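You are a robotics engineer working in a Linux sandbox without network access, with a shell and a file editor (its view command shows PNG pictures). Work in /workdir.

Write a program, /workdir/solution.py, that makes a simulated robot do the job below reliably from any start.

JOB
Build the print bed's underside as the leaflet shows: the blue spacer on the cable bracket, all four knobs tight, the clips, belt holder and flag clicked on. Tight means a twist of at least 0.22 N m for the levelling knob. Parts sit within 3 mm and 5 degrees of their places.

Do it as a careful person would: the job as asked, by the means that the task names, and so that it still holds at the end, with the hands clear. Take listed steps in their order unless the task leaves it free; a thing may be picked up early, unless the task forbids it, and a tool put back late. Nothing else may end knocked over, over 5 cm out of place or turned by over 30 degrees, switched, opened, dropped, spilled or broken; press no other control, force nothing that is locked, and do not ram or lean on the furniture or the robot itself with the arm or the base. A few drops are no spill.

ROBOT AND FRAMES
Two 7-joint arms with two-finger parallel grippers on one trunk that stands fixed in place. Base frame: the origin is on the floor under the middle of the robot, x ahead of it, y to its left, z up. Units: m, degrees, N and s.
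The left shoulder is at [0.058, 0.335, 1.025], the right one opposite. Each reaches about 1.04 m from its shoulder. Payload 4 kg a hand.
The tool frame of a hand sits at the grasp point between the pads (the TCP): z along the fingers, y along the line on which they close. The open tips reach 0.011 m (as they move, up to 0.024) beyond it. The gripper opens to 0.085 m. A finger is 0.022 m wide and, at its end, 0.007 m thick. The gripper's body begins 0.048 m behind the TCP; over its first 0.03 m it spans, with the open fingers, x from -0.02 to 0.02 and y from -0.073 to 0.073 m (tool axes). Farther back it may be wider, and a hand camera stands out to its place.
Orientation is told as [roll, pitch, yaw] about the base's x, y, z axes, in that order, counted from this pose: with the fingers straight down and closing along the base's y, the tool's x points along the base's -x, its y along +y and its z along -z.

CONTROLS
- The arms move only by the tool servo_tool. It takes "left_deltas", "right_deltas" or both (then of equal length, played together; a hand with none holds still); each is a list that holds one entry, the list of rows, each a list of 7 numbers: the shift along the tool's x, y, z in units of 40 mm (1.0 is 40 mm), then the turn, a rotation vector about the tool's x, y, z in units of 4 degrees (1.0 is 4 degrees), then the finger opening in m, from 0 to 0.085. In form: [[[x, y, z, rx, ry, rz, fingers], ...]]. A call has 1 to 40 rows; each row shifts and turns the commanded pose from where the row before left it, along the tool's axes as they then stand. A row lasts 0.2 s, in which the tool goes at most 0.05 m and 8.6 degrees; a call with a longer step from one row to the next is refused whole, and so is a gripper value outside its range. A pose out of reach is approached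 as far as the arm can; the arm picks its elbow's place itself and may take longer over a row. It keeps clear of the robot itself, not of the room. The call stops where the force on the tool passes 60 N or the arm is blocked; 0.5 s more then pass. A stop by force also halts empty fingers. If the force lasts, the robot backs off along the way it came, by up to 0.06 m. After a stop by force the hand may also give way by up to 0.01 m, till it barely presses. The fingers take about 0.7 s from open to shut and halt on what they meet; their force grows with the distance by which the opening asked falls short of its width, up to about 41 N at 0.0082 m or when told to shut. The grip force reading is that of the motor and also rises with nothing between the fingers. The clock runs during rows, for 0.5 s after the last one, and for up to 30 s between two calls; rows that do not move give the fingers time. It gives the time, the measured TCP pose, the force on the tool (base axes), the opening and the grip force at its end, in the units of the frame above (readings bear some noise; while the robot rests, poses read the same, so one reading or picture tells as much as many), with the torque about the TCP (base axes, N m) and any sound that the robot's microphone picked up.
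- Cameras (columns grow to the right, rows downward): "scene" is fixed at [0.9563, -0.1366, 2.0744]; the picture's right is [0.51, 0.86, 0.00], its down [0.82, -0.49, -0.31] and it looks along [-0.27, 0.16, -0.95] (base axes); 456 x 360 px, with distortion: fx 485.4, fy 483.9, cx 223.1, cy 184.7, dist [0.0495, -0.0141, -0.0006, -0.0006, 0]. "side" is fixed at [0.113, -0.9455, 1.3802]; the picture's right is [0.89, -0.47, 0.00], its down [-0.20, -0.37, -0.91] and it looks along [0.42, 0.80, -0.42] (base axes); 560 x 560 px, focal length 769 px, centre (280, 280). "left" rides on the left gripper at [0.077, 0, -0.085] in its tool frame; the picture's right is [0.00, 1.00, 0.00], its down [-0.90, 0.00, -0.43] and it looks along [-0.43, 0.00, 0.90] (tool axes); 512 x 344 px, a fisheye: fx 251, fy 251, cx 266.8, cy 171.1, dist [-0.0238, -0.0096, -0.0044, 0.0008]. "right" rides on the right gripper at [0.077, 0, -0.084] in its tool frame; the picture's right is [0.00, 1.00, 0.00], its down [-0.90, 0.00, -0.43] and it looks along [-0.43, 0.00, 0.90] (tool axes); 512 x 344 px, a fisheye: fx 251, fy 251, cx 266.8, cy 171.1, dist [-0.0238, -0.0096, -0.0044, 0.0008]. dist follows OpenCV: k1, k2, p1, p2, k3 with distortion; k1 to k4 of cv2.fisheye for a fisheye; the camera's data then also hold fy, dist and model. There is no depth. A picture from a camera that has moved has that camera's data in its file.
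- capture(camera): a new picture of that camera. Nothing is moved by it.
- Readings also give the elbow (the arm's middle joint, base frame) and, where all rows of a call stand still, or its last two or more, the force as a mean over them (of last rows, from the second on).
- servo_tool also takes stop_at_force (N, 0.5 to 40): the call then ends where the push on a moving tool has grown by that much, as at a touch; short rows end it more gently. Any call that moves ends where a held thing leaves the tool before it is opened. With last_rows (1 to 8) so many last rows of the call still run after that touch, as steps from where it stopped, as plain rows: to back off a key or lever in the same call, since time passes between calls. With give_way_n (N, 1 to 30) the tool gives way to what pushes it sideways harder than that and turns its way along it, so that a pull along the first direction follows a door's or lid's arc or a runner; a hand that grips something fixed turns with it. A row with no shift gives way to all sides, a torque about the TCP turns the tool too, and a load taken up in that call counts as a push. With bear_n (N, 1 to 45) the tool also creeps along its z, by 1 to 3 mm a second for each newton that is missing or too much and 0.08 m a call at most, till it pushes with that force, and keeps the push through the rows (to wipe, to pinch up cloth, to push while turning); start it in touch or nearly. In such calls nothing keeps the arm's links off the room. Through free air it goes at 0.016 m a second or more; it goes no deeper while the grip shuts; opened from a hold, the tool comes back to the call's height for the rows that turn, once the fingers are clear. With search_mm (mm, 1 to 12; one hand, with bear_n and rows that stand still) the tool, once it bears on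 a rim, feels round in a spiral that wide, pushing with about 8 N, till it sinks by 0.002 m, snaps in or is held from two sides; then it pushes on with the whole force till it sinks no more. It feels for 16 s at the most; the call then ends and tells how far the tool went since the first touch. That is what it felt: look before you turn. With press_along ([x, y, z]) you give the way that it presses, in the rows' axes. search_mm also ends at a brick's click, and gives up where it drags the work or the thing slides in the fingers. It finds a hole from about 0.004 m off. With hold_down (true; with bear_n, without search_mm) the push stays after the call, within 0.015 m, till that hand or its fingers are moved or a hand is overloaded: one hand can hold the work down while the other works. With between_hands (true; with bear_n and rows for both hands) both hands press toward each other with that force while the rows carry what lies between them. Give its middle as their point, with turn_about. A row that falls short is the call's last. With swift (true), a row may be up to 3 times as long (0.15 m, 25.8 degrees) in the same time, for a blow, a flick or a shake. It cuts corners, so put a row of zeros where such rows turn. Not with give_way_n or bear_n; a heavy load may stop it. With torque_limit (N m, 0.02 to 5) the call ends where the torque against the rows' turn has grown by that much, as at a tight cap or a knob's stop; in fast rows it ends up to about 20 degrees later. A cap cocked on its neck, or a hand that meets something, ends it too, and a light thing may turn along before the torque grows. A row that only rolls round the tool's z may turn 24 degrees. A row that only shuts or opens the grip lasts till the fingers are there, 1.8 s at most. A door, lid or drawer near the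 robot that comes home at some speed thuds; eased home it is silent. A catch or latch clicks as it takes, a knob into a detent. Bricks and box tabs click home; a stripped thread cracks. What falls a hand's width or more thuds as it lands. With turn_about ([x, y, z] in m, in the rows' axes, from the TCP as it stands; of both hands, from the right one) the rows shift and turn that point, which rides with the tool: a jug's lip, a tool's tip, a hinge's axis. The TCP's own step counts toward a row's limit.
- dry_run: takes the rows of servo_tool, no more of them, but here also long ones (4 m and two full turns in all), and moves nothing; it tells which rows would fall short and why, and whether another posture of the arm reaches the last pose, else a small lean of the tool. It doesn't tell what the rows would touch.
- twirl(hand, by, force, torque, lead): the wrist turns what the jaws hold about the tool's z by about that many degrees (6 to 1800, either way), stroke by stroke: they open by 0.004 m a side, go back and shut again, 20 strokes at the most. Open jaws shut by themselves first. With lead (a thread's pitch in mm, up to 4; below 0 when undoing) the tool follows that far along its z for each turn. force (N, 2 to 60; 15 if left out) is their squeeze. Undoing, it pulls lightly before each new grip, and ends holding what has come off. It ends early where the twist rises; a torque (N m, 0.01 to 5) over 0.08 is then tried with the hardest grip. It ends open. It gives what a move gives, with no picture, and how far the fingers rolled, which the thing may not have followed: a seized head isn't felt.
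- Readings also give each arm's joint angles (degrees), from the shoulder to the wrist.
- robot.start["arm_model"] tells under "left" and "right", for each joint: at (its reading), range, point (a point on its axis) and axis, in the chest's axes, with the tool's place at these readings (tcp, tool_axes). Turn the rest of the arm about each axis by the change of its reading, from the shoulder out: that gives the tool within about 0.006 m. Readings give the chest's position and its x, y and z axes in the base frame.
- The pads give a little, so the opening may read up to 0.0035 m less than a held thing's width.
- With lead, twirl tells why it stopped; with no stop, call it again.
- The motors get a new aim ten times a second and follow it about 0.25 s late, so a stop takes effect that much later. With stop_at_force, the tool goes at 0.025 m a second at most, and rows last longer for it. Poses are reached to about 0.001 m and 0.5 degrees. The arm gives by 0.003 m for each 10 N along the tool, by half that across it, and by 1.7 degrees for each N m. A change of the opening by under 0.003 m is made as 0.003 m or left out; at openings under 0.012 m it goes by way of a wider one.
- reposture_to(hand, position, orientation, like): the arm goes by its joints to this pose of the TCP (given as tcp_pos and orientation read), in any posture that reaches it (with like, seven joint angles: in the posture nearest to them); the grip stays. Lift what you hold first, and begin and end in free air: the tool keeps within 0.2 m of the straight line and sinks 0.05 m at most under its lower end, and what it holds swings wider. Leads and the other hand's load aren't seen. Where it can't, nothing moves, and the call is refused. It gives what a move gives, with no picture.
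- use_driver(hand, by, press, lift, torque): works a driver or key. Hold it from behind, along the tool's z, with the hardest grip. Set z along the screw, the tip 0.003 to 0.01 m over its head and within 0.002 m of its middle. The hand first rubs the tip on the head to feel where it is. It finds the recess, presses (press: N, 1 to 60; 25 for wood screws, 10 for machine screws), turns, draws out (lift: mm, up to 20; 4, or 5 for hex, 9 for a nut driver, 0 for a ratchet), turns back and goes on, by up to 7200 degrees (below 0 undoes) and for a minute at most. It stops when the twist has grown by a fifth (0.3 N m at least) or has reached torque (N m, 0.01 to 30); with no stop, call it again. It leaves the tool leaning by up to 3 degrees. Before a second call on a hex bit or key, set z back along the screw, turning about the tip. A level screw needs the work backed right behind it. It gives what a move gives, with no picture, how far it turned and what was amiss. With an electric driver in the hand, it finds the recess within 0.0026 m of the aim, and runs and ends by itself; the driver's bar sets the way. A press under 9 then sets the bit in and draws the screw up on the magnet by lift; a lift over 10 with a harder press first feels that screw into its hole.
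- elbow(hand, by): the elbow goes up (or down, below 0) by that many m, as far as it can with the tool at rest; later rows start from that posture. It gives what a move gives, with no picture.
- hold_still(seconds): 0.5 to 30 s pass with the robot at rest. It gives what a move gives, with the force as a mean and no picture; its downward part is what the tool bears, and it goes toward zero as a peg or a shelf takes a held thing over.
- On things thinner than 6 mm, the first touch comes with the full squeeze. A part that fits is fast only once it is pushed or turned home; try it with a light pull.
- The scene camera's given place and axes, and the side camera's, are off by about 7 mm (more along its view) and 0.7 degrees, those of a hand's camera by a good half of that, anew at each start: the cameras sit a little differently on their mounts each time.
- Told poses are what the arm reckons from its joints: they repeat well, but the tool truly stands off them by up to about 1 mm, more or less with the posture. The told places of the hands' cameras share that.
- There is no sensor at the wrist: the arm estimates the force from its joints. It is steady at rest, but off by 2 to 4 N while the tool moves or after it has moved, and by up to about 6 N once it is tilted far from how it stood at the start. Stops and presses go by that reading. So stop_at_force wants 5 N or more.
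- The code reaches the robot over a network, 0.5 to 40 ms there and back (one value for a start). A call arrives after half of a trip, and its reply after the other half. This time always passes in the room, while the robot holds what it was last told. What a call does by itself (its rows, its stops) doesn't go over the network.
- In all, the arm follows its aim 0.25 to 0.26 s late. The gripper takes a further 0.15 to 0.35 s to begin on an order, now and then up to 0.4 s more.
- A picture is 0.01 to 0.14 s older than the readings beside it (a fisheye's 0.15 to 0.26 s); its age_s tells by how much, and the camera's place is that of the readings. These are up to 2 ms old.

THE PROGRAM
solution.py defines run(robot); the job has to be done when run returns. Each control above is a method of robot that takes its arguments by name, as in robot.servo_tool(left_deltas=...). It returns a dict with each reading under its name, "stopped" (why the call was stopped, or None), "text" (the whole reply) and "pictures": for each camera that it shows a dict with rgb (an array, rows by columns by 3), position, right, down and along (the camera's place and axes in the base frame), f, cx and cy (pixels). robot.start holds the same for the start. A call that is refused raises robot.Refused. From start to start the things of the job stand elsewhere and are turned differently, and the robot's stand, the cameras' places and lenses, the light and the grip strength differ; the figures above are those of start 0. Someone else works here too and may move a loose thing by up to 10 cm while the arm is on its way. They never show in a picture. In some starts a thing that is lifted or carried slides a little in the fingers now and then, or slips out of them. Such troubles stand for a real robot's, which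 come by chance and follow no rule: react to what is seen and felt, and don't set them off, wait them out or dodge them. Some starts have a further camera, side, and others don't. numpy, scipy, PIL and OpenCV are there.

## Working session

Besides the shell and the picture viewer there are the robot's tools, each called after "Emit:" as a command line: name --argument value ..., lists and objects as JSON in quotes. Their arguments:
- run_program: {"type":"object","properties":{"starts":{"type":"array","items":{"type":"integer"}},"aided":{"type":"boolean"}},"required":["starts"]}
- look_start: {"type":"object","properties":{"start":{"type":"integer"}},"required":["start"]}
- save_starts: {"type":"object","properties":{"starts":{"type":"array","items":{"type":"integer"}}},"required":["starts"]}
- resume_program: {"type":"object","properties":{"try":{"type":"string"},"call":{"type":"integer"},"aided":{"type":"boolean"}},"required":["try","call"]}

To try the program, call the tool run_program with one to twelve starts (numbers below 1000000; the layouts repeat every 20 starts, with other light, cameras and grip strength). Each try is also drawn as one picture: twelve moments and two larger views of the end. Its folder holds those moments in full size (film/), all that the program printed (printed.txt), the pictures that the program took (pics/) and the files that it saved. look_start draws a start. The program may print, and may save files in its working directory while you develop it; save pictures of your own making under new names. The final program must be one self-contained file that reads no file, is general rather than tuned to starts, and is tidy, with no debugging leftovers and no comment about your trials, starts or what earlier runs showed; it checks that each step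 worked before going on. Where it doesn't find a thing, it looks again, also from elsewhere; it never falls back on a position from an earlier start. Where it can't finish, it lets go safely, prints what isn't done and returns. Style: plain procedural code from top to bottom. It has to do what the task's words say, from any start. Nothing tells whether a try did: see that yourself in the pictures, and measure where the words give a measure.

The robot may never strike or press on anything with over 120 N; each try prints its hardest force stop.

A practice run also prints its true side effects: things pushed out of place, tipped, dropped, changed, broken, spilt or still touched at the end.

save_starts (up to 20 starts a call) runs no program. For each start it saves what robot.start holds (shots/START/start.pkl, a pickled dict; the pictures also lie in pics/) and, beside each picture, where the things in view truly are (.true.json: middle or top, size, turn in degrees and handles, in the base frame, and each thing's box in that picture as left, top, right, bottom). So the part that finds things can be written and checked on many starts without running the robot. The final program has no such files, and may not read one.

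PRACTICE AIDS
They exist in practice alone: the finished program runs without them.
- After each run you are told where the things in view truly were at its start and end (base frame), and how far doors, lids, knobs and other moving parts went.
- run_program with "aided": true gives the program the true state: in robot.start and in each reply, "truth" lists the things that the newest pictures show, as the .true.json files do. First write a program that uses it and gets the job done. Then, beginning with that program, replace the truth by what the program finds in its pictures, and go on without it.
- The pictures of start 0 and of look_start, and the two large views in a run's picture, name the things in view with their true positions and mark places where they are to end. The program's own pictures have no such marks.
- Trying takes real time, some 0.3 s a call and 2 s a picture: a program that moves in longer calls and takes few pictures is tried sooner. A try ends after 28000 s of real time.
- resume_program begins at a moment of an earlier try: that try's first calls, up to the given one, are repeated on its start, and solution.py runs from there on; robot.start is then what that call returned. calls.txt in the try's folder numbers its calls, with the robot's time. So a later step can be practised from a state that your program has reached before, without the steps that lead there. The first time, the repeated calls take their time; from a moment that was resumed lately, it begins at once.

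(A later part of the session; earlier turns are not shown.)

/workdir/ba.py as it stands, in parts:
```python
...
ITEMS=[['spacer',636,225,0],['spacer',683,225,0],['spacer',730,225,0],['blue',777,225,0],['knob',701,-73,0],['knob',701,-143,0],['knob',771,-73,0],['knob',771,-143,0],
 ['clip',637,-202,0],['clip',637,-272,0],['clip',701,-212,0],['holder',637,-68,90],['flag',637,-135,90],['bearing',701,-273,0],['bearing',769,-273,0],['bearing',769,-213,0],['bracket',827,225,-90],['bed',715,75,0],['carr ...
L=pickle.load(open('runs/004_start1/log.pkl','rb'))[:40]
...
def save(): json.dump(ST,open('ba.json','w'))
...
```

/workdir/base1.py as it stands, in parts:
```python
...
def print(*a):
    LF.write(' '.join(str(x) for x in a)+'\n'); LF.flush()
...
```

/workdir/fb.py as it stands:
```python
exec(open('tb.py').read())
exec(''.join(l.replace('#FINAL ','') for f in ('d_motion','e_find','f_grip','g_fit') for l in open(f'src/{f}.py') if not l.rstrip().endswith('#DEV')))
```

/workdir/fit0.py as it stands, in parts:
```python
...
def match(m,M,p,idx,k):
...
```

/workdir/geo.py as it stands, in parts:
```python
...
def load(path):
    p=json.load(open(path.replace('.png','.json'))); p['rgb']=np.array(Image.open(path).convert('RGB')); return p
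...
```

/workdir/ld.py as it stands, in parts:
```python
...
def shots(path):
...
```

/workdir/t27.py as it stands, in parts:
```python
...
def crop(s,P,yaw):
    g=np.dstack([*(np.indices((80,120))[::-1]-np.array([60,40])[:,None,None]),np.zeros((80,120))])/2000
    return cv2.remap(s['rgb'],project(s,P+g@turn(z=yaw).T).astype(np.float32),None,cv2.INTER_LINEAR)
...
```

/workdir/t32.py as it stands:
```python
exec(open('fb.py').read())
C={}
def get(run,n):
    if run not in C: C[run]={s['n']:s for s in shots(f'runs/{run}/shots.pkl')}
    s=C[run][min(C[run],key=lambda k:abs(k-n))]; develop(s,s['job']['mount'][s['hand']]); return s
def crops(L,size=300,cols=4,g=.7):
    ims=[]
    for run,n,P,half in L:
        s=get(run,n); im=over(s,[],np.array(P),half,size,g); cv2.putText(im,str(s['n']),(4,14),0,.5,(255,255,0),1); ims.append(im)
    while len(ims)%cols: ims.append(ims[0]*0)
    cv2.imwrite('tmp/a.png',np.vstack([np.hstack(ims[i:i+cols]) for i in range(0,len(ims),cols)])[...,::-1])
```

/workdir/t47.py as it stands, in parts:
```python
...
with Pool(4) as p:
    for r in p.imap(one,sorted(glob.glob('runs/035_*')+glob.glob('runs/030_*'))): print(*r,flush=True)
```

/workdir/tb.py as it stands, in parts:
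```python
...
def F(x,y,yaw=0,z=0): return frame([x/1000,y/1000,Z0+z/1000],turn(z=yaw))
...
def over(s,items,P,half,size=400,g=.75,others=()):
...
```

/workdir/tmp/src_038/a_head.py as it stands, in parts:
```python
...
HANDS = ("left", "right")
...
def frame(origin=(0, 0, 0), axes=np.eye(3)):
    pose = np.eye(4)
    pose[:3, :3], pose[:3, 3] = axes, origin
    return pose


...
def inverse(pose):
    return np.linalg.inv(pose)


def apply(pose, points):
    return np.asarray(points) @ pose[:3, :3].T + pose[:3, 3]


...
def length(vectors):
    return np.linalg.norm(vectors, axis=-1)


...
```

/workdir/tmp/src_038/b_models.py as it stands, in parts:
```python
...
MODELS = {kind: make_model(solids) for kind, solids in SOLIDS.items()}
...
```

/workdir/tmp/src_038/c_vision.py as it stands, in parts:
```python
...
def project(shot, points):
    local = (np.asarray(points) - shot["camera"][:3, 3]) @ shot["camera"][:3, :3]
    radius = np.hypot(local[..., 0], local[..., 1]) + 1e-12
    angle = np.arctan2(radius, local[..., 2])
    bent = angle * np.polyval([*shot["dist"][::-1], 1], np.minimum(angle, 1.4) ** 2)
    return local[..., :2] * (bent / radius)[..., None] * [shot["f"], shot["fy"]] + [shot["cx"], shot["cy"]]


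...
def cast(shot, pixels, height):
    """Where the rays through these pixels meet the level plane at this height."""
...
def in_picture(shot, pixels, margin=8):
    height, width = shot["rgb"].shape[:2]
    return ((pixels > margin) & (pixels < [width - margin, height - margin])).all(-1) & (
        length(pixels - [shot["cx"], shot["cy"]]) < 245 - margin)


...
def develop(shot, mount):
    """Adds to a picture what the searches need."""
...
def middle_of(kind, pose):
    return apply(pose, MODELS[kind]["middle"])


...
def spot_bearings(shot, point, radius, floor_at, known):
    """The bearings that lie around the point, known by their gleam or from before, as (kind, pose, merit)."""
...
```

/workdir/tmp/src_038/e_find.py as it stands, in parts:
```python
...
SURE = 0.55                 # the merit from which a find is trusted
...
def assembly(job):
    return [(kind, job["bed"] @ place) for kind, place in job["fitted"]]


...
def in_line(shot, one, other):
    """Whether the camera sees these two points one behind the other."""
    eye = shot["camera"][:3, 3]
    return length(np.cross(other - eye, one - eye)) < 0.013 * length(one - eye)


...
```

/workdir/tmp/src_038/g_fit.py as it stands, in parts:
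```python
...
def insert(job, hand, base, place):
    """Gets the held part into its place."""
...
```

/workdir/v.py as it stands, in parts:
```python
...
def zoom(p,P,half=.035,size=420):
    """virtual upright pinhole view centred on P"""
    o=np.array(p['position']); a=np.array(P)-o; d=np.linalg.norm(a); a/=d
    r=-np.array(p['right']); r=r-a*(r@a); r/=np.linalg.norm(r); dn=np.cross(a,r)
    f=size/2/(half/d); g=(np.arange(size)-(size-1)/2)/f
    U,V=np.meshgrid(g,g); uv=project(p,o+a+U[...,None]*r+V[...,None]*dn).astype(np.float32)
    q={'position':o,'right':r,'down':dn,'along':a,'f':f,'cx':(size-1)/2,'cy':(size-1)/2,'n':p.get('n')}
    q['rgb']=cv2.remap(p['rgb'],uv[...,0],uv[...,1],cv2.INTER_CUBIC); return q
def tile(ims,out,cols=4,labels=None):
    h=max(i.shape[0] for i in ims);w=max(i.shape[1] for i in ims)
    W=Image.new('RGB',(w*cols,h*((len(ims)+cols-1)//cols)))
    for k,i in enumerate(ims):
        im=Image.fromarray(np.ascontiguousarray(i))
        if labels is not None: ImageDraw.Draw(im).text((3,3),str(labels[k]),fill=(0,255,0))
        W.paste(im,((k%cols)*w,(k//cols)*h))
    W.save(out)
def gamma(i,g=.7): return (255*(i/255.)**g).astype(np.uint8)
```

```bash
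cd /workdir; awk '/^STEP 10/,/^STEP 13/' runs/035_start135/log.txt | grep -v "^  \[\|lift\|follow\|down\|held" | sed "s/('\(clip\|flag\|belt holder\)', [^)]*), *//g; s/('\(clip\|flag\|belt holder\)', [^)]*)//g; s/'bearing', //g" | cut -c1-260; grep -n "def fetch" -B45 -A40 src/f_grip.py
```

```text
STEP 10 bearing call 446 t 1025.1
   shot 448 right
   seen [([698.5, -274.1, 749.8], 0, 0, 0.94), ([698.5, -274.0, 749.8], 1, 0, 0.64)]
  plan right pitch 28 cost 43.9 0 take [698.6, -285.1, 781.2] rpy [180.0, -28.0, 90.4]
   shot 453 right
   home off [-0.4, 0.3, -0.6] 
   shot 459 right
   check bearing 0.87 [-0.2, 0.1, -0.0] rpy [-0.0, -0.1, 0.2]
STEP 11 bearing call 459 t 1046.1
   shot 461 right
   seen [([766.9, -214.7, 749.8], 0, 0, 0.94), ([766.9, -214.7, 749.8], 0, 0, 0.64)]
  plan right pitch 12 cost 30.8 0 take [766.9, -219.6, 780.6] rpy [-180.0, -12.0, 89.9]
   shot 466 right
   home off [-0.5, -0.1, -0.8] 
   shot 472 right
   check bearing 0.87 [-0.3, 0.4, -0.4] rpy [-0.1, -0.1, -0.2]
STEP 12 bearing call 472 t 1066.4
   shot 475 right
   seen [([767.0, -275.4, 749.8], 179, 0, 0.42), ([682.2, 10.6, 775.8], -1, 0, 0.49), ([694.9, 26.1, 753.8], -1, 0, 0.52), ]
   shot 479 left
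   seen [([659.2, 133.1, 775.8], 3, 0, 0.42), ([661.3, 120.0, 753.8], 1, 0, 0.44), ([718.8, 132.6, 775.8], -2, 0, 0.41), ([727.8, 119.9, 753.8], 2, 0, 0.43)]
   shot 482 left
   seen [([662.0, 132.0, 775.8], -1, 0, 0.54), ([668.3, 125.0, 753.8], -1, 0, 0.61)]
   shot 485 left
   seen []
   shot 488 left
   seen [([641.6, 107.2, 775.8], 101, 0, 0.4), ([645.9, 110.4, 753.8], 99, 0, 0.36), ([671.6, 131.0, 753.8], -1, 0, 0.34), ([660.4, 125.4, 775.8], 1, 0, 0.27)]
   shot 491 left
   seen [([642.7, 109.8, 775.8], 89, 0, 0.43), ]
   shot 494 left
   seen []
   shot 497 left
   seen [([710.4, 129.5, 775.8], -1, 0, 0.46), ([713.8, 122.2, 753.8], -1, 0, 0.45), ([662.2, 130.5, 775.8], -1, 0, 0.63), ([668.2, 125.3, 753.8], 0, 0, 0.62)]
   shot 500 left
   seen [([646.1, 111.5, 753.8], 89, 0, 0.38), ([686.2, 113.4, 775.8], 87, 0, 0.45), ([678.1, 130.3, 753.8], -1, 0, 0.3)]
   shot 503 left
   seen [([642.5, 103.7, 775.8], 98, 0, 0.46), ([646.2, 105.7, 753.8], 100, 0, 0.4), ([668.0, 124.5, 775.8], 9, 0, 0.35)]
   shot 506 left
   seen [([642.1, 109.7, 775.8], 91, 0, 0.41), ([649.0, 113.3, 753.8], 88, 0, 0.41), ]
   shot 509 left
   seen [([649.9, 99.0, 753.8], 92, 0, 0.4)]
   shot 512 left
   seen [([710.4, 131.1, 775.8], 0, 0, 0.42), ([725.3, 124.1, 753.8], 0, 0, 0.52), ([662.1, 132.0, 775.8], -1, 0, 0.53), ([659.8, 125.5, 753.8], -2, 0, 0.59)]
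   shot 515 left
   seen [([710.5, 133.6, 775.8], -1, 0, 0.47), ([727.2, 118.6, 753.8], 2, 0, 0.43), ([659.3, 134.2, 775.8], 3, 0, 0.5)]
   shot 519 right
   seen [([632.7, -142.1, 749.8], 89, 0, 0.62), ]
   shot 522 right
   seen [([768.0, -276.6, 749.8], 2, 0, 0.8), ]
   shot 524 right
   seen [([766.7, -274.6, 749.8], 0, 0, 0.91), ([766.7, -274.6, 749.8], 1, 0, 0.61)]
  plan right pitch 8 cost 23.0 0 take [766.8, -277.9, 780.1] rpy [180.0, -8.0, 90.5]
   shot 529 right
   home off [-0.3, 0.2, -0.4] 
   shot 535 right
   check bearing 0.7 [0.0, -0.1, 0.4] rpy [0.0, 0.1, 0.3]
STEP 13 clip call 535 t 1148.5
229-        axes = hand_axes(yaw, pitch)
230-        tips = np.r_[middle[:2], heights.max()] + 0.011 * axes[:, 0] * (pitch > 0)
231-        tool = frame(tips - axes[:, 2] * tip_reach(0), axes)
232-        if reachable(job, hand, raised(tool, 0.01)):
233-            options.append((hindrance(job, tool, 0.0, things) + 0.3 * pitch, hand, tool))
234-    if not options:
235-        raise GiveUp(f"the {kind} lies out of reach")
236-    _, hand, tool = min(options, key=itemgetter(0))
237-    log('  drag', hand, round(_, 1), pstr(tool), mm(away / length(away)))  #DEV
238-    job["opening"][hand] = 0.0
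239-    go_free(job, hand, raised(tool, 0.005), 1)
240-    push(job, hand, 6)
241-    move(job, hand, shifted(job["aim"][hand], 0.028 * away / length(away)), 0.006, stop_at_force=15)
242-    move(job, hand, raised(job["aim"][hand], 0.02), 0.01)
243-    job["blocked"].append(tool)
244-    forget(job, middle)
245-
246-
247-def shift_part(job, kind, pose):
248-    """Turns up a part that has tipped over, or moves it to where it can be taken."""
249-    pose = find_again(job, look_at(job, nearer_hand(job, pose[:3, 3]), middle_of(kind, pose), 0.18), kind, pose)
250-    if pose is None:
251-        return
252-    plan = plan_shift(job, kind, pose)
253-    log('  plan shift', plan.get("hand"), 'cost', round(plan["cost"], 1), pstr(pose), 'take', "hand" in plan and pstr(plan["take"]))  #DEV
254-    if "hand" not in plan or is_awkward(plan) and (on_bed(job, pose) or misses_at(job, job["last seen"])):
255-        drag_free(job, kind, pose)
256-    else:
257-        take(job, kind, plan)
258-        set_down(job, plan["hand"], plan["turned"])
259-
260-
261-def is_awkward(plan):
262-    return "hand" not in plan or plan["hindrance"] > AWKWARD
263-
264-
265-def best_finds(job, kind):
266-    """The poses of the likeliest parts of this kind. One that has fallen on the bed comes first: it is in the way."""
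267-    found = candidates(job, kind)
268-    if job["last seen"] is not None:
269-        least = SURE + 0.07 * (PARTS[kind]["colour"] == "pale")
270-        found = [(merit, pose) for merit, pose in found if merit > least and on_bed(job, pose)] or found
271-    return [pose for merit, pose in found if merit >= min(found[0][0], max(SURE, found[0][0] - 0.15))]
272-
273-
274:def fetch(job, kind, goal):
275-    """Finds a part of this kind, measures it from just above and takes it. Gives the plan of the grip."""
276-    shifts_left, angles = 6 * (kind in RESTS), [30, 130, 80, 180]
277-    for _ in range(16):
278-        if angles:
279-            search_for(job, kind, angles[0])
280-            angles = angles if is_known(job, kind) else angles[1:]
281-        poses = best_finds(job, kind)
282-        if not poses:
283-            continue
284-        plans = [plan_grip(job, kind, pose, goal) for pose in poses if tilt_of(pose) < UPRIGHT]
285-        plan = min(plans, key=itemgetter("cost"), default={})
286-        if shifts_left and is_awkward(plan):
287-            shift_part(job, kind, plan.get("pose", poses[0]))
288-            shifts_left -= 1
289-            continue
290-        if "hand" not in plan:
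291-            break
292-        higher = 0.025 * min(misses_at(job, middle_of(kind, plan["pose"])), 2)       # out of the hand's own shadow
293-        hand, above = plan["hand"], raised(plan["take"], (0.1 if kind == "carriage" else 0.055) + higher)
294-        job["opening"][hand] = 0.085 if kind == "carriage" else plan["opening"]
295-        go_free(job, hand, leaned(job, hand, above, above[:3, 3]))
296-        pose = find_again(job, look(job, hand), kind, plan["pose"])
297-        plan = plan_grip(job, kind, pose, goal, [hand]) if pose is not None and tilt_of(pose) < UPRIGHT else {}
298-        if "hand" in plan and not (shifts_left and is_awkward(plan)):
299-            log('  plan', hand, 'pitch', plan["pitch"], 'cost', round(plan["cost"], 1), round(plan["hindrance"]), 'take', pstr(plan["take"]))  #DEV
300-            job["taken from"] = pose
301-            take(job, kind, plan)
302-            return plan
303-    raise GiveUp(f"no {kind} can be found and taken")
```

```bash
cd /workdir && grep -n "^SURE" src/*.py; cat > t48.py <<'EOF'
import sys
exec(open('fb.py').read())
for run in sys.argv[1:]:
    print(run); last=None
    for s in shots(f'runs/{run}/shots.pkl'):
        j=s.get('job')
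        if not j or j['loose'] is None or len(j['fitted'])>12: continue
        b=sorted((round(p[0,3]*1000),round(p[1,3]*1000),round(float(m),2)) for k,p,m in j['loose'] if k=='bearing' and p[1,3]<-0.1)
        if b!=last: print('  before shot',s['n'],'step',len(j['fitted']),b)
        last=b
EOF
python t48.py 035_start135 035_start131 035_start132 035_start136
```

```text
src/e_find.py:6:SURE = 0.55                 # the merit from which a find is trusted
035_start135
  before shot 3 step 0 []
  before shot 124 step 6 [(702, -276, 0.9), (770, -215, 0.73)]
  before shot 392 step 9 [(702, -276, 0.9), (768, -214, 0.8)]
  before shot 453 step 10 [(767, -274, 0.63), (767, -214, 0.82)]
  before shot 466 step 11 [(767, -275, 0.44)]
  before shot 479 step 12 [(767, -275, 0.42)]
  before shot 524 step 12 [(768, -277, 0.8)]
  before shot 529 step 12 []
035_start131
  before shot 3 step 0 []
  before shot 39 step 0 [(702, -274, 0.9), (770, -214, 0.68)]
  before shot 393 step 9 [(702, -274, 0.9), (770, -214, 0.58)]
  before shot 451 step 10 [(770, -214, 0.58), (771, -274, 0.57)]
  before shot 464 step 11 []
  before shot 507 step 12 [(771, -276, 0.79)]
  before shot 512 step 12 []
035_start132
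  before shot 3 step 0 []
  before shot 39 step 0 [(701, -274, 0.9), (769, -214, 0.66)]
  before shot 316 step 8 [(701, -274, 0.9), (769, -214, 0.56)]
  before shot 462 step 10 [(768, -272, 0.54), (769, -214, 0.56)]
  before shot 475 step 11 []
  before shot 497 step 12 [(768, -273, 0.75)]
  before shot 502 step 12 []
035_start136
  before shot 3 step 0 []
  before shot 39 step 0 [(700, -273, 0.92), (768, -213, 0.63)]
  before shot 384 step 9 [(700, -273, 0.92), (768, -213, 0.53)]
  before shot 441 step 10 [(768, -213, 0.53), (771, -272, 0.64)]
  before shot 454 step 11 [(771, -212, 0.84)]
  before shot 467 step 12 []
```

```bash
cd /workdir && cat > tmp/c.py <<'EOF'
exec(open('t32.py').read())
P=(0.767,-0.2746,0.76)
crops([('035_start135',n,P,0.06) for n in (448,461,475,519,522,524)],size=330,cols=3)
EOF
PYTHONPATH=. python tmp/c.py
```

```text
Traceback (most recent call last):
  File "/workdir/tmp/c.py", line 1, in <module>
    exec(open('t32.py').read())
    ~~~~^^^^^^^^^^^^^^^^^^^^^^^
  File "<string>", line 1, in <module>
  File "<string>", line 1, in <module>
  File "<string>", line 2, in <module>
  File "<string>", line 10, in <module>
ModuleNotFoundError: No module named 'cv2'
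```

View /workdir/tmp/a.png

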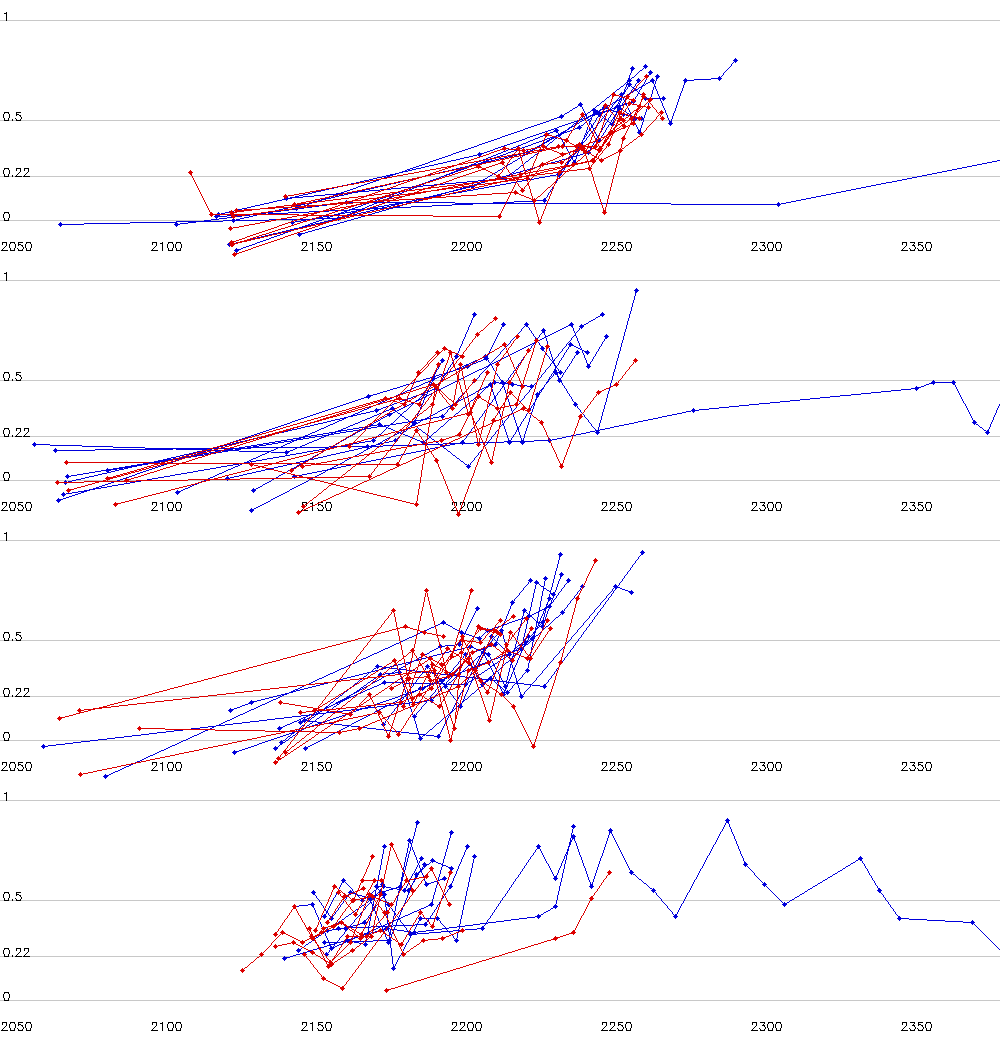

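```bash
cd /workdir && python tmp/c.py && echo done
```

```text
done
```

View /workdir/tmp/a.png

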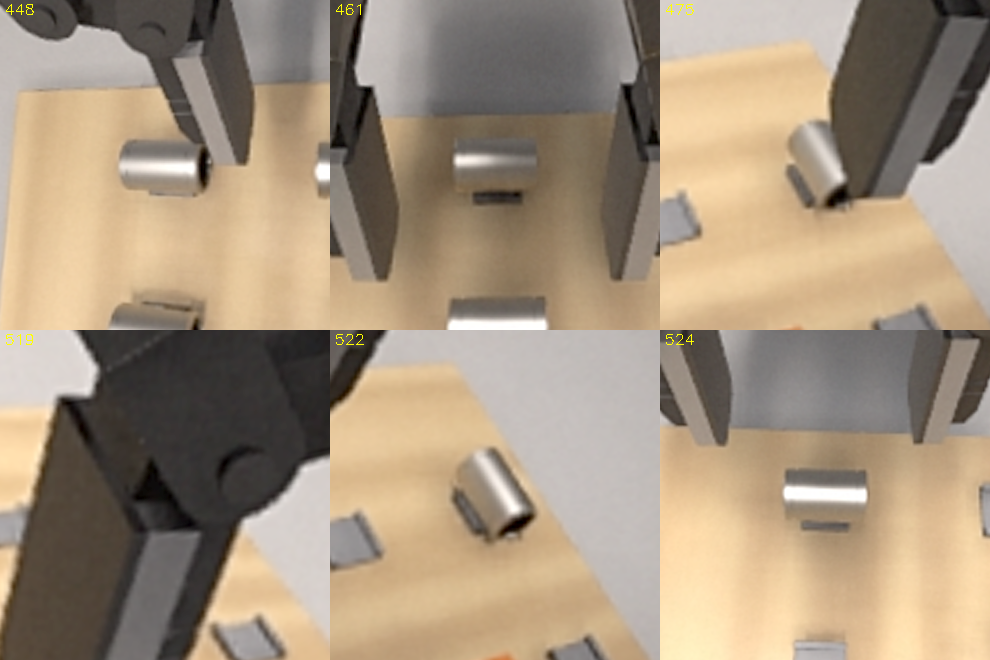

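```bash
cd /workdir && grep -n "^def look\b" -A28 src/e_find.py; grep -n "^def develop" -A32 src/c_vision.py; grep -n "^def look_at" -A14 src/e_find.py; cat runs/038_start147/pics/517_right.json; cat v.py | head -30; grep -n "def load" -A8 geo.py
```

```text
10:def look(job, hand):
11-    shot = dict(call(job, "capture", camera=hand)["pictures"][hand])
12-    shot.update(hand=hand, tool=tool_pose(job, hand), gap=job["now"][hand + "_finger_gap"])
13-    develop(shot, job["mount"][hand])
14-    dev_shot(shot, job)  #DEV
15-    return shot
16-
17-
18-def base_pose(job, base):
19-    return job["bed"] @ BASES[base]
20-
21-
22-def assembly(job):
23-    return [(kind, job["bed"] @ place) for kind, place in job["fitted"]]
24-
25-
26-def all_things(job):
27-    return [("bed", job["bed"]), *assembly(job), *((kind, pose) for kind, pose, _ in job["loose"])]
28-
29-
30-def highest(job):
31-    return max(apply(pose, MODELS[kind]["corners"])[:, 2].max() for kind, pose in all_things(job))
32-
33-
34-def floor_at(job, point):
35-    """The height of what a loose part at this point lies on."""
36-    board = job["bed"][2, 3]
37-    if point is None:
38-        return board
198:def develop(shot, mount):
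199-    """Adds to a picture what the searches need."""
200-    shot["told"] = frame(shot["position"], np.array([shot["right"], shot["down"], shot["along"]]).T)
201-    shot["camera"] = shot["told"] @ mount
202-    shot["tone"] = (shot["rgb"].astype(np.float32) / 255 + 0.04) ** 0.7
203-    shot["hsv"] = cv2.cvtColor(cv2.GaussianBlur(shot["rgb"].astype(np.float32) / 255, (0, 0), 0.7), cv2.COLOR_RGB2HSV)
204-    fingers = cover(shot, gripper_solids(shot["gap"])[2:], shot["tool"], np.zeros(shot["rgb"].shape[:2], np.uint8))
205-    shot["clear"] = (fingers == 0) & in_picture(shot, np.indices(fingers.shape)[::-1].transpose(1, 2, 0), 2)
206-    return shot
207-
208-
209-def cover(shot, solids, pose, canvas, corner=(0, 0)):
210-    """Fills in what the solids cover of the picture, on a canvas that begins at this corner of it."""
211-    for solid in solids:
212-        pixels = (project(shot, apply(pose, solid["corners"])) - corner).clip(-2000, 2000)
213-        cv2.fillConvexPoly(canvas, cv2.convexHull(np.int32(pixels * 16)), 1, cv2.LINE_8, 4)
214-    return canvas
215-
216-
217-def colour_mask(shot, colour):
218-    hue, saturation, value = shot["hsv"].transpose(2, 0, 1)
219-    mask = sum(((hue - first) % 360 <= last - first) & (saturation >= least) & (saturation <= most) & (value > darkest)
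220-               for first, last, least, most, darkest in COLOURS[colour]) * shot["clear"]
221-    return cv2.morphologyEx(np.uint8(mask), cv2.MORPH_OPEN, np.ones((3, 3))) > 0
222-
223-
224-def colourless_mask(shot, bed):
225-    """What has no strong colour and stands out from its surroundings: steel and white parts."""
226-    ratio = np.log((cv2.GaussianBlur(shot["rgb"], (0, 0), 0.7) + 6.0) / (cv2.medianBlur(shot["rgb"], 75) + 6.0))
227-    odd = (ratio[..., 2] - ratio[..., 0] > 0.2) | (ratio[..., 1] > 0.25) | (ratio[..., 1] < -0.42)
228-    sheet, value = outline_mask(shot, "sheet", bed) & shot["clear"], shot["hsv"][..., 2]
229-    if sheet.any():
230-        odd[sheet] = value[sheet] > 2 * np.percentile(value[sheet], 25)
67:def look_at(job, hand, point, distance, turned=30, pitch=-5):
68-    """A picture of the point, with the camera turned that far from the line to the shoulder."""
69-    yaw = heading_of(point - job["shoulder"][hand]) + SIDE[hand] * turned
70-    go_free(job, hand, view_pose(job, hand, point, max(distance, 0.16 + highest(job) - point[2]), yaw, pitch), 1)
71-    set_fingers(job, hand, 0.085)
72-    return look(job, hand)
73-
74-
75-def nearer_hand(job, point):
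76-    return min(HANDS, key=lambda hand: length(point - job["shoulder"][hand]) - 0.06 * (hand == job["working"]))
77-
78-
79-def first_sight_of_bed(job):
80-    for shift in ([0, 0, 0], [0.08, -0.12, 0.04], [-0.08, 0, 0.1], [0.05, 0.15, 0.05]):
81-        shots = []
{"position": [0.6182, -0.1349, 0.9827], "right": [0.2724, 0.9622, 0.004], "down": [0.8686, -0.2477, 0.429], "along": [0.4138, -0.1134, -0.9033], "f": 251.0, "cx": 266.8, "cy": 171.1, "fy": 251.0, "dist": [-0.0238, -0.0096, -0.0044, 0.0008], "model": "fisheye", "age_s": 0.191}import pickle,numpy as np,cv2
from geo import *
from PIL import Image,ImageDraw
def zoom(p,P,half=.035,size=420):
    """virtual upright pinhole view centred on P"""
    o=np.array(p['position']); a=np.array(P)-o; d=np.linalg.norm(a); a/=d
    r=-np.array(p['right']); r=r-a*(r@a); r/=np.linalg.norm(r); dn=np.cross(a,r)
    f=size/2/(half/d); g=(np.arange(size)-(size-1)/2)/f
    U,V=np.meshgrid(g,g); uv=project(p,o+a+U[...,None]*r+V[...,None]*dn).astype(np.float32)
    q={'position':o,'right':r,'down':dn,'along':a,'f':f,'cx':(size-1)/2,'cy':(size-1)/2,'n':p.get('n')}
    q['rgb']=cv2.remap(p['rgb'],uv[...,0],uv[...,1],cv2.INTER_CUBIC); return q
def tile(ims,out,cols=4,labels=None):
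    h=max(i.shape[0] for i in ims);w=max(i.shape[1] for i in ims)
    W=Image.new('RGB',(w*cols,h*((len(ims)+cols-1)//cols)))
    for k,i in enumerate(ims):
        im=Image.fromarray(np.ascontiguousarray(i))
        if labels is not None: ImageDraw.Draw(im).text((3,3),str(labels[k]),fill=(0,255,0))
        W.paste(im,((k%cols)*w,(k//cols)*h))
    W.save(out)
def gamma(i,g=.7): return (255*(i/255.)**g).astype(np.uint8)
40:def load(path):
41-    p=json.load(open(path.replace('.png','.json'))); p['rgb']=np.array(Image.open(path).convert('RGB')); return p
42-def ortho(p,c,z,half,res):
43-    n=int(round(2*half/res)); g=(np.arange(n)-(n-1)/2)*res
44-    X,Y=np.meshgrid(c[0]-g,c[1]-g,indexing='ij')
45-    uv=project(p,np.stack([X,Y,np.full_like(X,z)],-1)).astype(np.float32)
46-    return cv2.remap(p['rgb'],uv[...,0],uv[...,1],cv2.INTER_CUBIC)
```

```bash
cd /workdir && cat > tmp/c.py <<'EOF'
import sys; sys.path.insert(0,'.')
from v import *
ns=[489,502,517,547,550,553,569,571,574,650,653,657,724,727,752,754,756,758]
ims=[];L=[]
import glob
for n in ns:
    f=glob.glob(f'runs/038_start147/pics/{n}_*.png')[0]
    ims.append(gamma(zoom(load(f),(0.768,-0.273,0.76),0.06,200)['rgb'],0.8)); L.append(f.split('/')[-1])
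tile(ims,'tmp/a.png',6,L)
EOF
python tmp/c.py && echo done
```

```text
done
```

View /workdir/tmp/a.png

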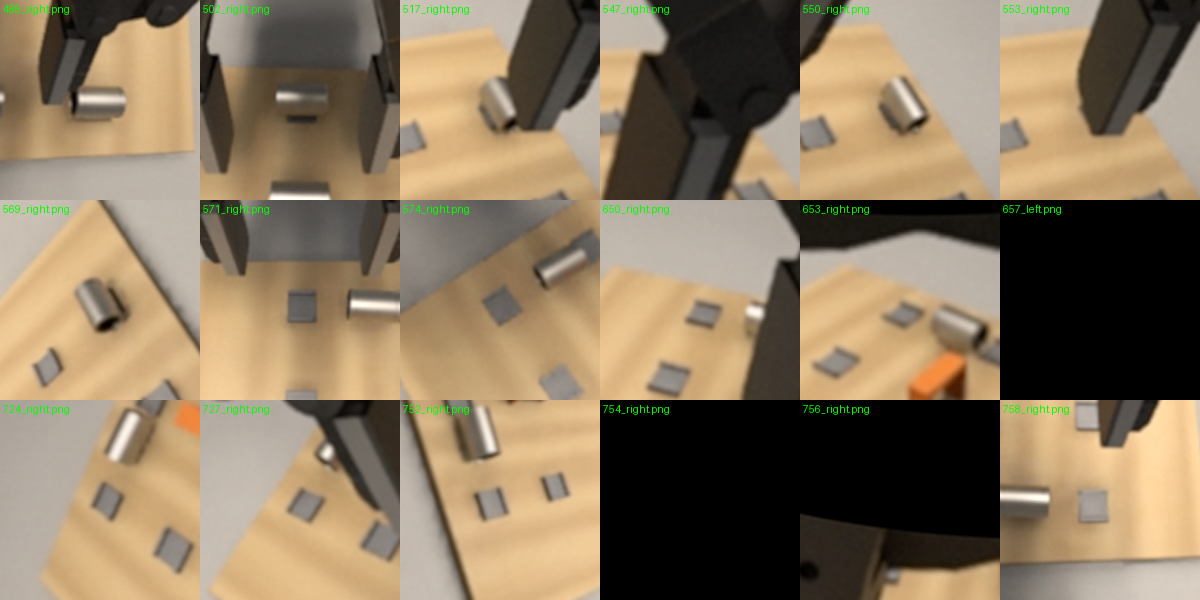

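```bash
cd /workdir && cat > t49.py <<'EOF'
# labelled pictures of loose bearings -> tmp/bs.pkl
import glob,re
exec(open('fb.py').read())
out=[]
HOME=[(700.7,-272.5),(768.8,-272.5),(768.8,-212.4)]
for d in sorted(glob.glob('runs/030_*')+glob.glob('runs/035_*')):
    t=open(d+'/log.txt').read()
    part=t[t.index('STEP 10'):t.index('STEP 13')]
    first=int(re.search(r'call (\d+)',part)[1]); stop=10**6; taken=[]; n=first
    for l in part.splitlines():
        m=re.match(r'\s+(?:shot |\[)(\d+)',l)
        if m: n=int(m[1])
        if 'SETBACK' in l: stop=min(stop,n)
        m=re.search(r'  plan \w+ pitch.*take \[(\S+), (\S+),',l)
        if m:
            p=np.array([float(m[1]),float(m[2])]); k=int(np.argmin([length(p-h) for h in HOME]))
            if length(p-HOME[k])>20: stop=min(stop,first)
            taken.append((n,k))
    for s in shots(d+'/shots.pkl'):
        j=s.get('job')
        if not j or j['bed'] is None or s['n']<26 or s['n']>=stop or len(j['fitted'])>12 or j['held']: continue
        develop(s,j['mount'][s['hand']])
        left=[np.r_[np.array(h)/1000,0.76] for k,h in enumerate(HOME) if not any(k==kk and n<s['n'] for n,kk in taken)]
        centre=cast(s,np.array([s['cx'],s['cy']]),0.76)
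        if len(j['fitted'])>=10 or any(length(p-centre)<0.2 for p in left):
            out.append(dict(name=f"{d[5:8]}_{d[14:]}:{s['n']}",true=left,centre=centre,job=j,shot={k:v for k,v in s.items() if k not in('tone','hsv','clear','job')}))
ref=out[0]
rel={}
for o in out: rel[o['shot']['hand']]=inverse(o['shot']['told'])@o['shot']['tool']
j12=[o for o in out if len(o['job']['fitted'])==12][0]['job']
for f in sorted(glob.glob('runs/038_start147/pics/*.png')):
    n=int(f.split('/')[-1][:3]); hand=f.split('_')[-1][:-4]
    if 517<=n<=758:
        s=geo.load(f); s.update(hand=hand,n=n,gap=0.085 if n not in(571,758) else 0.055)
        s['tool']=frame(s['position'],np.array([s['right'],s['down'],s['along']]).T)@rel[hand]
        develop(s,np.eye(4))
        j=dict(j12,mount={h:np.eye(4) for h in HANDS},bed=F(689.5,75,-0.8),loose=[])
        out.append(dict(name=f'147:{n}',true=[np.array([0.768 if n<570 else 0.723,-0.274,0.76])],centre=cast(s,np.array([s['cx'],s['cy']]),0.76),job=j,shot={k:v for k,v in s.items() if k not in('tone','hsv','clear')}))
pickle.dump(out,open('tmp/bs.pkl','wb')); print(len(out))
EOF
python t49.py
cat > t50.py <<'EOF'
import sys
exec(open('fb.py').read())
for f in sys.argv[2:]: exec(open(f).read())
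from multiprocessing import Pool
D=pickle.load(open('tmp/bs.pkl','rb'))
def one(k):
    o=D[k]; s=develop(dict(o['shot']),o['job']['mount'][o['shot']['hand']]); j=o['job']
    found=spot_bearings(s,o['centre'],0.2,partial(floor_at,j),[])
    seated=[middle_of(*t) for t in assembly(j) if t[0]=='bearing']
    found=[(middle_of(k,p),m) for k,p,m in found if length((middle_of(k,p)-o['centre'])[:2])<0.2 and not any(in_line(s,middle_of(k,p),q) for q in seated)]
    hits=[]
    for p in o['true']:
        px=project(s,apply(frame(p-[0,0,0.0095]),MODELS['bearing']['corners']))
        if length((p-o['centre'])[:2])<0.19 and in_picture(s,px).all() and s['clear'][tuple(np.int32(px).T[::-1])].all():
            hits.append((o['name'],np.round(p[:2]*1000).tolist(),round(length(p-s['camera'][:3,3]),2),round(max([m for q,m in found if length((q-p)[:2])<0.014],default=0),2)))
    false=[(o['name'],np.round(q*1000).tolist(),round(m,2)) for q,m in found if m>SURE and all(length((q-p)[:2])>0.014 for p in o['true'])]
    return hits,false
with Pool(2) as P: R=P.map(one,range(0,len(D),int(sys.argv[1])))
H=[h for r in R for h in r[0]]; Fa=[h for r in R for h in r[1]]
pickle.dump((H,Fa),open('tmp/hf.pkl','wb'))
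for a,b in((0,.2),(.2,.27),(.27,.33),(.33,1)):
    m=np.array([h[3] for h in H if a<=h[2]<b]); print(a,b,len(m),'sure',round((m>SURE).mean(),2),'>.4',round((m>.4).mean(),2),'none',round((m==0).mean(),2))
print('false',len(Fa),'in',len(R),'on the bed',sum(abs(f[1][0]-690)<95 and abs(f[1][1]-75)<95 for f in Fa))
print([(h[0],h[2],float(h[3])) for h in H if h[0].startswith('147')])
EOF
time python t50.py 1
```

```text
513
0 0.2 92 sure 0.99 >.4 1.0 none 0.0
0.2 0.27 112 sure 0.79 >.4 0.83 none 0.12
0.27 0.33 55 sure 0.95 >.4 0.98 none 0.0
0.33 1 0 sure nan >.4 nan none nan
false 147 in 513 on the bed 109
[('147:561', np.float64(0.28), 0.5400000214576721), ('147:571', np.float64(0.19), 0.7699999809265137), ('147:574', np.float64(0.27), 0.7300000190734863), ('147:577', np.float64(0.2), 0.0), ('147:581', np.float64(0.26), 0.699999988079071), ('147:584', np.float64(0.2), 0.0), ('147:587', np.float64(0.26), 0.7599999904632568), ('147:590', np.float64(0.2), 0.0), ('147:593', np.float64(0.26), 0.7599999904632568), ('147:596', np.float64(0.24), 0.6899999976158142), ('147:602', np.float64(0.27), 0.6100000143051147), ('147:665', np.float64(0.25), 0.8199999928474426), ('147:667', np.float64(0.23), 0.6899999976158142), ('147:670', np.float64(0.26), 0.5899999737739563), ('147:673', np.float64(0.25), 0.7799999713897705), ('147:743', np.float64(0.24), 0.6600000262260437), ('147:758', np.float64(0.23), 0.6600000262260437)]/workdir/t50.py:22: RuntimeWarning: Mean of empty slice.
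  m=np.array([h[3] for h in H if a<=h[2]<b]); print(a,b,len(m),'sure',round((m>SURE).mean(),2),'>.4',round((m>.4).mean(),2),'none',round((m==0).mean(),2))
numpy/_core/_methods.py:144: RuntimeWarning: invalid value encountered in scalar divide
  ret = ret.dtype.type(ret / rcount)

real	0m57.026s
user	1m45.577s
sys	0m5.892s
```

```bash
cd /workdir && cat > t51.py <<'EOF'
import sys
exec(open('fb.py').read())
D={o['name']:o for o in pickle.load(open('tmp/bs.pkl','rb'))}
H,Fa=pickle.load(open('tmp/hf.pkl','rb'))
L=[(h[0],h[1],h[3]) for h in H if h[3]<=SURE] if sys.argv[1]=='miss' else [(f[0],f[1][:2],f[2]) for f in Fa if (abs(f[1][0]-690)<95 and abs(f[1][1]-75)<95)==(sys.argv[1]=='bed')]
L=L[::max(1,len(L)//28)][-28:]
ims=[]
for name,p,m in L:
    o=D[name]; s=develop(dict(o['shot']),o['job']['mount'][o['shot']['hand']])
    ims.append(over(s,[],np.r_[np.array(p)/1000,0.76],0.04,170,0.85))
tile(ims,'tmp/a.png',7,[f'{n} {m:.2f}' for n,p,m in L])
EOF
python t51.py miss
```

```text
(no output)
```

View /workdir/tmp/a.png

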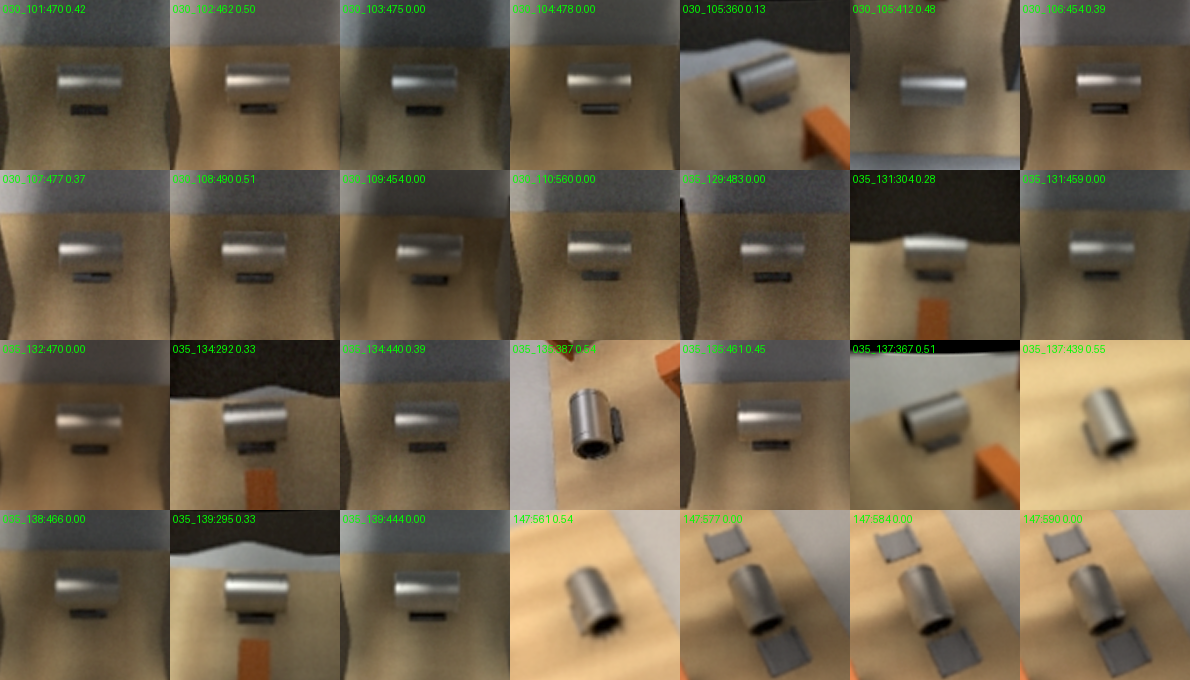

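```bash
cd /workdir; python t51.py bed && cp tmp/a.png tmp/b.png && python t51.py off && python -c "
import pickle,numpy as np
from PIL import Image
a,b=Image.open('tmp/b.png'),Image.open('tmp/a.png'); W=Image.new('RGB',(a.width,510+510)); W.paste(a.crop((0,170,a.width,680)),(0,0)); W.paste(b.crop((0,170,a.width,680)),(0,510)); W.save('tmp/a.png')
H,Fa=pickle.load(open('tmp/hf.pkl','rb'))
print([(f[0],f[1],round(float(f[2]),2)) for f in sorted(Fa,key=lambda f:-f[2])[:24]])"; sed -n 1,114p src/f_grip.py
```

```text
[('035_135:459', [715.0, 110.0, 785.0], 0.99), ('030_106:465', [665.0, 113.0, 786.0], 0.95), ('035_129:494', [663.0, 113.0, 785.0], 0.93), ('035_139:455', [665.0, 112.0, 785.0], 0.92), ('030_102:521', [689.0, 38.0, 785.0], 0.91), ('030_106:492', [689.0, 38.0, 786.0], 0.91), ('035_136:460', [667.0, 112.0, 785.0], 0.91), ('035_134:451', [664.0, 112.0, 785.0], 0.9), ('035_135:472', [663.0, 111.0, 785.0], 0.9), ('030_110:558', [718.0, 110.0, 786.0], 0.89), ('035_139:442', [716.0, 111.0, 785.0], 0.88), ('030_101:481', [665.0, 114.0, 786.0], 0.87), ('030_110:571', [666.0, 111.0, 786.0], 0.87), ('035_136:447', [719.0, 112.0, 785.0], 0.87), ('030_107:488', [664.0, 113.0, 785.0], 0.86), ('035_133:508', [665.0, 114.0, 785.0], 0.86), ('035_130:521', [664.0, 113.0, 785.0], 0.84), ('030_102:460', [718.0, 112.0, 785.0], 0.83), ('030_102:473', [664.0, 112.0, 785.0], 0.83), ('030_104:537', [688.0, 38.0, 785.0], 0.82), ('030_105:436', [665.0, 111.0, 786.0], 0.82), ('030_110:634', [690.0, 36.0, 786.0], 0.82), ('035_131:470', [667.0, 112.0, 785.0], 0.82), ('035_138:477', [665.0, 110.0, 785.0], 0.82)]


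# ---------------------------------------------------------------- choosing a grip

HOVER = 0.005               # a held part is measured this far above where it can first touch
RELEASE_BY = 0.009          # how much wider than a part the fingers open to let it go
AWKWARD = 22                # the hindrance from which a part is moved before it is taken
UPRIGHT = 25                # the tilt up to which a part is taken as it lies


def grip_on(kind, pose, yaw, pitch, roll=0.0):
    """The pose of the tool that holds the upright part, turned and leaned so against it."""
    part, axes = PARTS[kind], hand_axes(yaw, pitch, roll)
    tips = np.r_[part.get("grip", (0, 0)), part["low"] + 11 * abs(np.sin(np.radians(pitch)))] / 1000
    return pose @ frame(tips - axes[:, 2] * tip_reach(part["width"] / 1000), axes)


def grip_yaws(kind):
    return np.arange(0, 360, 180 if PARTS[kind]["period"] else 15) + PARTS[kind].get("across", 0)


def hand_outline(opening):
    """Points on the fingers, their links, the gripper's body and its camera, in the tool's frame."""
    half, tip = opening * 500, tip_reach(opening) * 1000
    points = [(x, side * (half + out * thick), tip - back) for x in (-11, -5.5, 0, 5.5, 11) for out in (0, 0.5, 1)
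              for back, thick in ((0, 7.5), (8, 11), (12, 13), (16, 15), (20, 15), (32, 17)) for side in BOTH]
    points += [(x, side * (half + out), tip - 40) for x in (-18, 0, 18) for out in (0, 15, 30) for side in BOTH]
    profile = [(-20, -48), (-38, -80), (60, -70), (80, -75), (98, -85)]
    points += [(x, y, z) for y in (-24, -8, 8, 24) for x, z in profile]
    return np.array(points) / 1000


def clearance(tool, opening, things):
    """How far the hand stays from these things."""
    points, least = apply(tool, hand_outline(opening)), 0.02
    for kind, pose in things:
        corners, local = MODELS[kind]["corners"], apply(inverse(pose), points)
        local = local[((local > corners.min(0) - least) & (local < corners.max(0) + least)).all(1)]
        for solid in MODELS[kind]["solids"] if len(local) else ():
            least = min(least, (local @ solid["normals"].T - solid["offsets"]).max(1).min())
    return least


def crowding(tool, opening, things):
    return max(0.0, 0.004 - clearance(tool, opening, things)) * 8000


def hindrance(job, tool, opening, things):
    """What counts against a grip: too little room, and that the fingers have met something in one like it."""
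    alike = [other for other in job["blocked"] if length((other - tool)[:3, 3]) < 0.012
             and other[:3, 2] @ tool[:3, 2] > 0.98 and abs(other[:3, 1] @ tool[:3, 1]) > 0.95]
    return crowding(tool, opening, things) + 25 * len(alike)


def neighbours(job, kind, pose):
    return [thing for thing in all_things(job) if length(middle_of(*thing) - middle_of(kind, pose)) > 0.004]


def plan_grip(job, kind, pose, goal, hands=HANDS):
    """Picks the hand and the grip that reach both the part and its place with the least lean and the most room."""
    part, things, best = PARTS[kind], neighbours(job, kind, pose), {"cost": np.inf}
    width, pose = part["width"] / 1000, pose if tilt_of(pose) > 3 else level(pose)
    opening = width + min(1.5 * width, 0.018)
    leans = product(range(-16, 37, 4), (0, -5, 5, -10, 10, -15, 15) if kind == "cable bracket" else (0,))
    options = [(max(pitch, -1.8 * pitch) + 2 * abs(roll) + 6 * (hand != job["working"]), hand, pitch, roll)
               for pitch, roll in leans for hand in hands]
    for cost, hand, pitch, roll in sorted(options):
        if cost > best["cost"]:
            break
        now, higher = twist(job, hand, job["aim"][hand]), width * abs(np.sin(np.radians(roll)))
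        takes = {yaw: raised(grip_on(kind, pose, yaw, pitch, roll), higher) for yaw in grip_yaws(kind)}
        takes = {yaw: tool for yaw, tool in takes.items() if reachable(job, hand, raised(tool, 0.015))}
        puts = {yaw: raised(grip_on(kind, goal, yaw, pitch), higher) for yaw in grip_yaws(kind)}
        puts = {yaw: tool for yaw, tool in puts.items()
                if reachable(job, hand, raised(tool, part["entry"] / 1000 + HOVER))}
        if not takes or len(puts) < (7 if kind == "knob" else 1):
            continue
        best_twist = 160 + 110 * SIDE[hand] if kind == "knob" else 180      # a knob then has a long first stroke
        take_cost = {yaw: hindrance(job, tool, opening, things) for yaw, tool in takes.items()}
        put_cost = {yaw: crowding(tool, width + RELEASE_BY, things) + 0.03 * abs(twist(job, hand, tool) - best_twist)
                    for yaw, tool in puts.items()}
        twists = {yaw: twist(job, hand, tool) for yaw, tool in puts.items()}
        for take, tool in takes.items():
            taking = twist(job, hand, tool)
            for put in puts if part["period"] < 360 else {take} & set(puts):
                total = cost + take_cost[take] + put_cost[put] + 0.01 * (abs(taking - now) + abs(taking - twists[put]))
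                if total < best["cost"]:
                    best = {"cost": total, "hand": hand, "pose": pose, "width": width, "opening": opening, "take": tool,
                            "pitch": pitch, "hindrance": take_cost[take], "held": inverse(puts[put]) @ goal}
    return best


def same_looks(kind, pose):
    """The poses in which a lying part looks just as it does in this one."""
    _, period = max(RESTS[kind], key=lambda rest: turn(*rest[0])[2] @ pose[2, :3])
    middle = middle_of(kind, pose)
    return [frame(middle, turn(z=yaw)) @ frame(-middle) @ pose for yaw in range(0, 360, max(period, 30))]


def low_grip(kind, pose, axes, aside, ups):
    """The deepest grip near the part's middle that keeps the fingers off the floor, whichever of these ways is up."""
    corners = apply(pose, MODELS[kind]["corners"])
    width, tips = np.ptp(corners @ axes[:, 1]), middle_of(kind, pose) + axes @ [aside, 0, 0.007]
    for up in ups:
        tips = tips + up * max(0.0, (corners @ up).min() + 0.002 + 0.011 * abs(axes[:, 0] @ up) - tips @ up)
    return frame(tips - axes[:, 2] * tip_reach(width), axes), width


def far_for(job, hand, spot):
    """What counts against a spot at which this hand can't lean freely."""
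    return 100 * max(0.0, length((spot - job["shoulder"][hand])[:2]) - 0.66)


def plan_shift(job, kind, pose):
```

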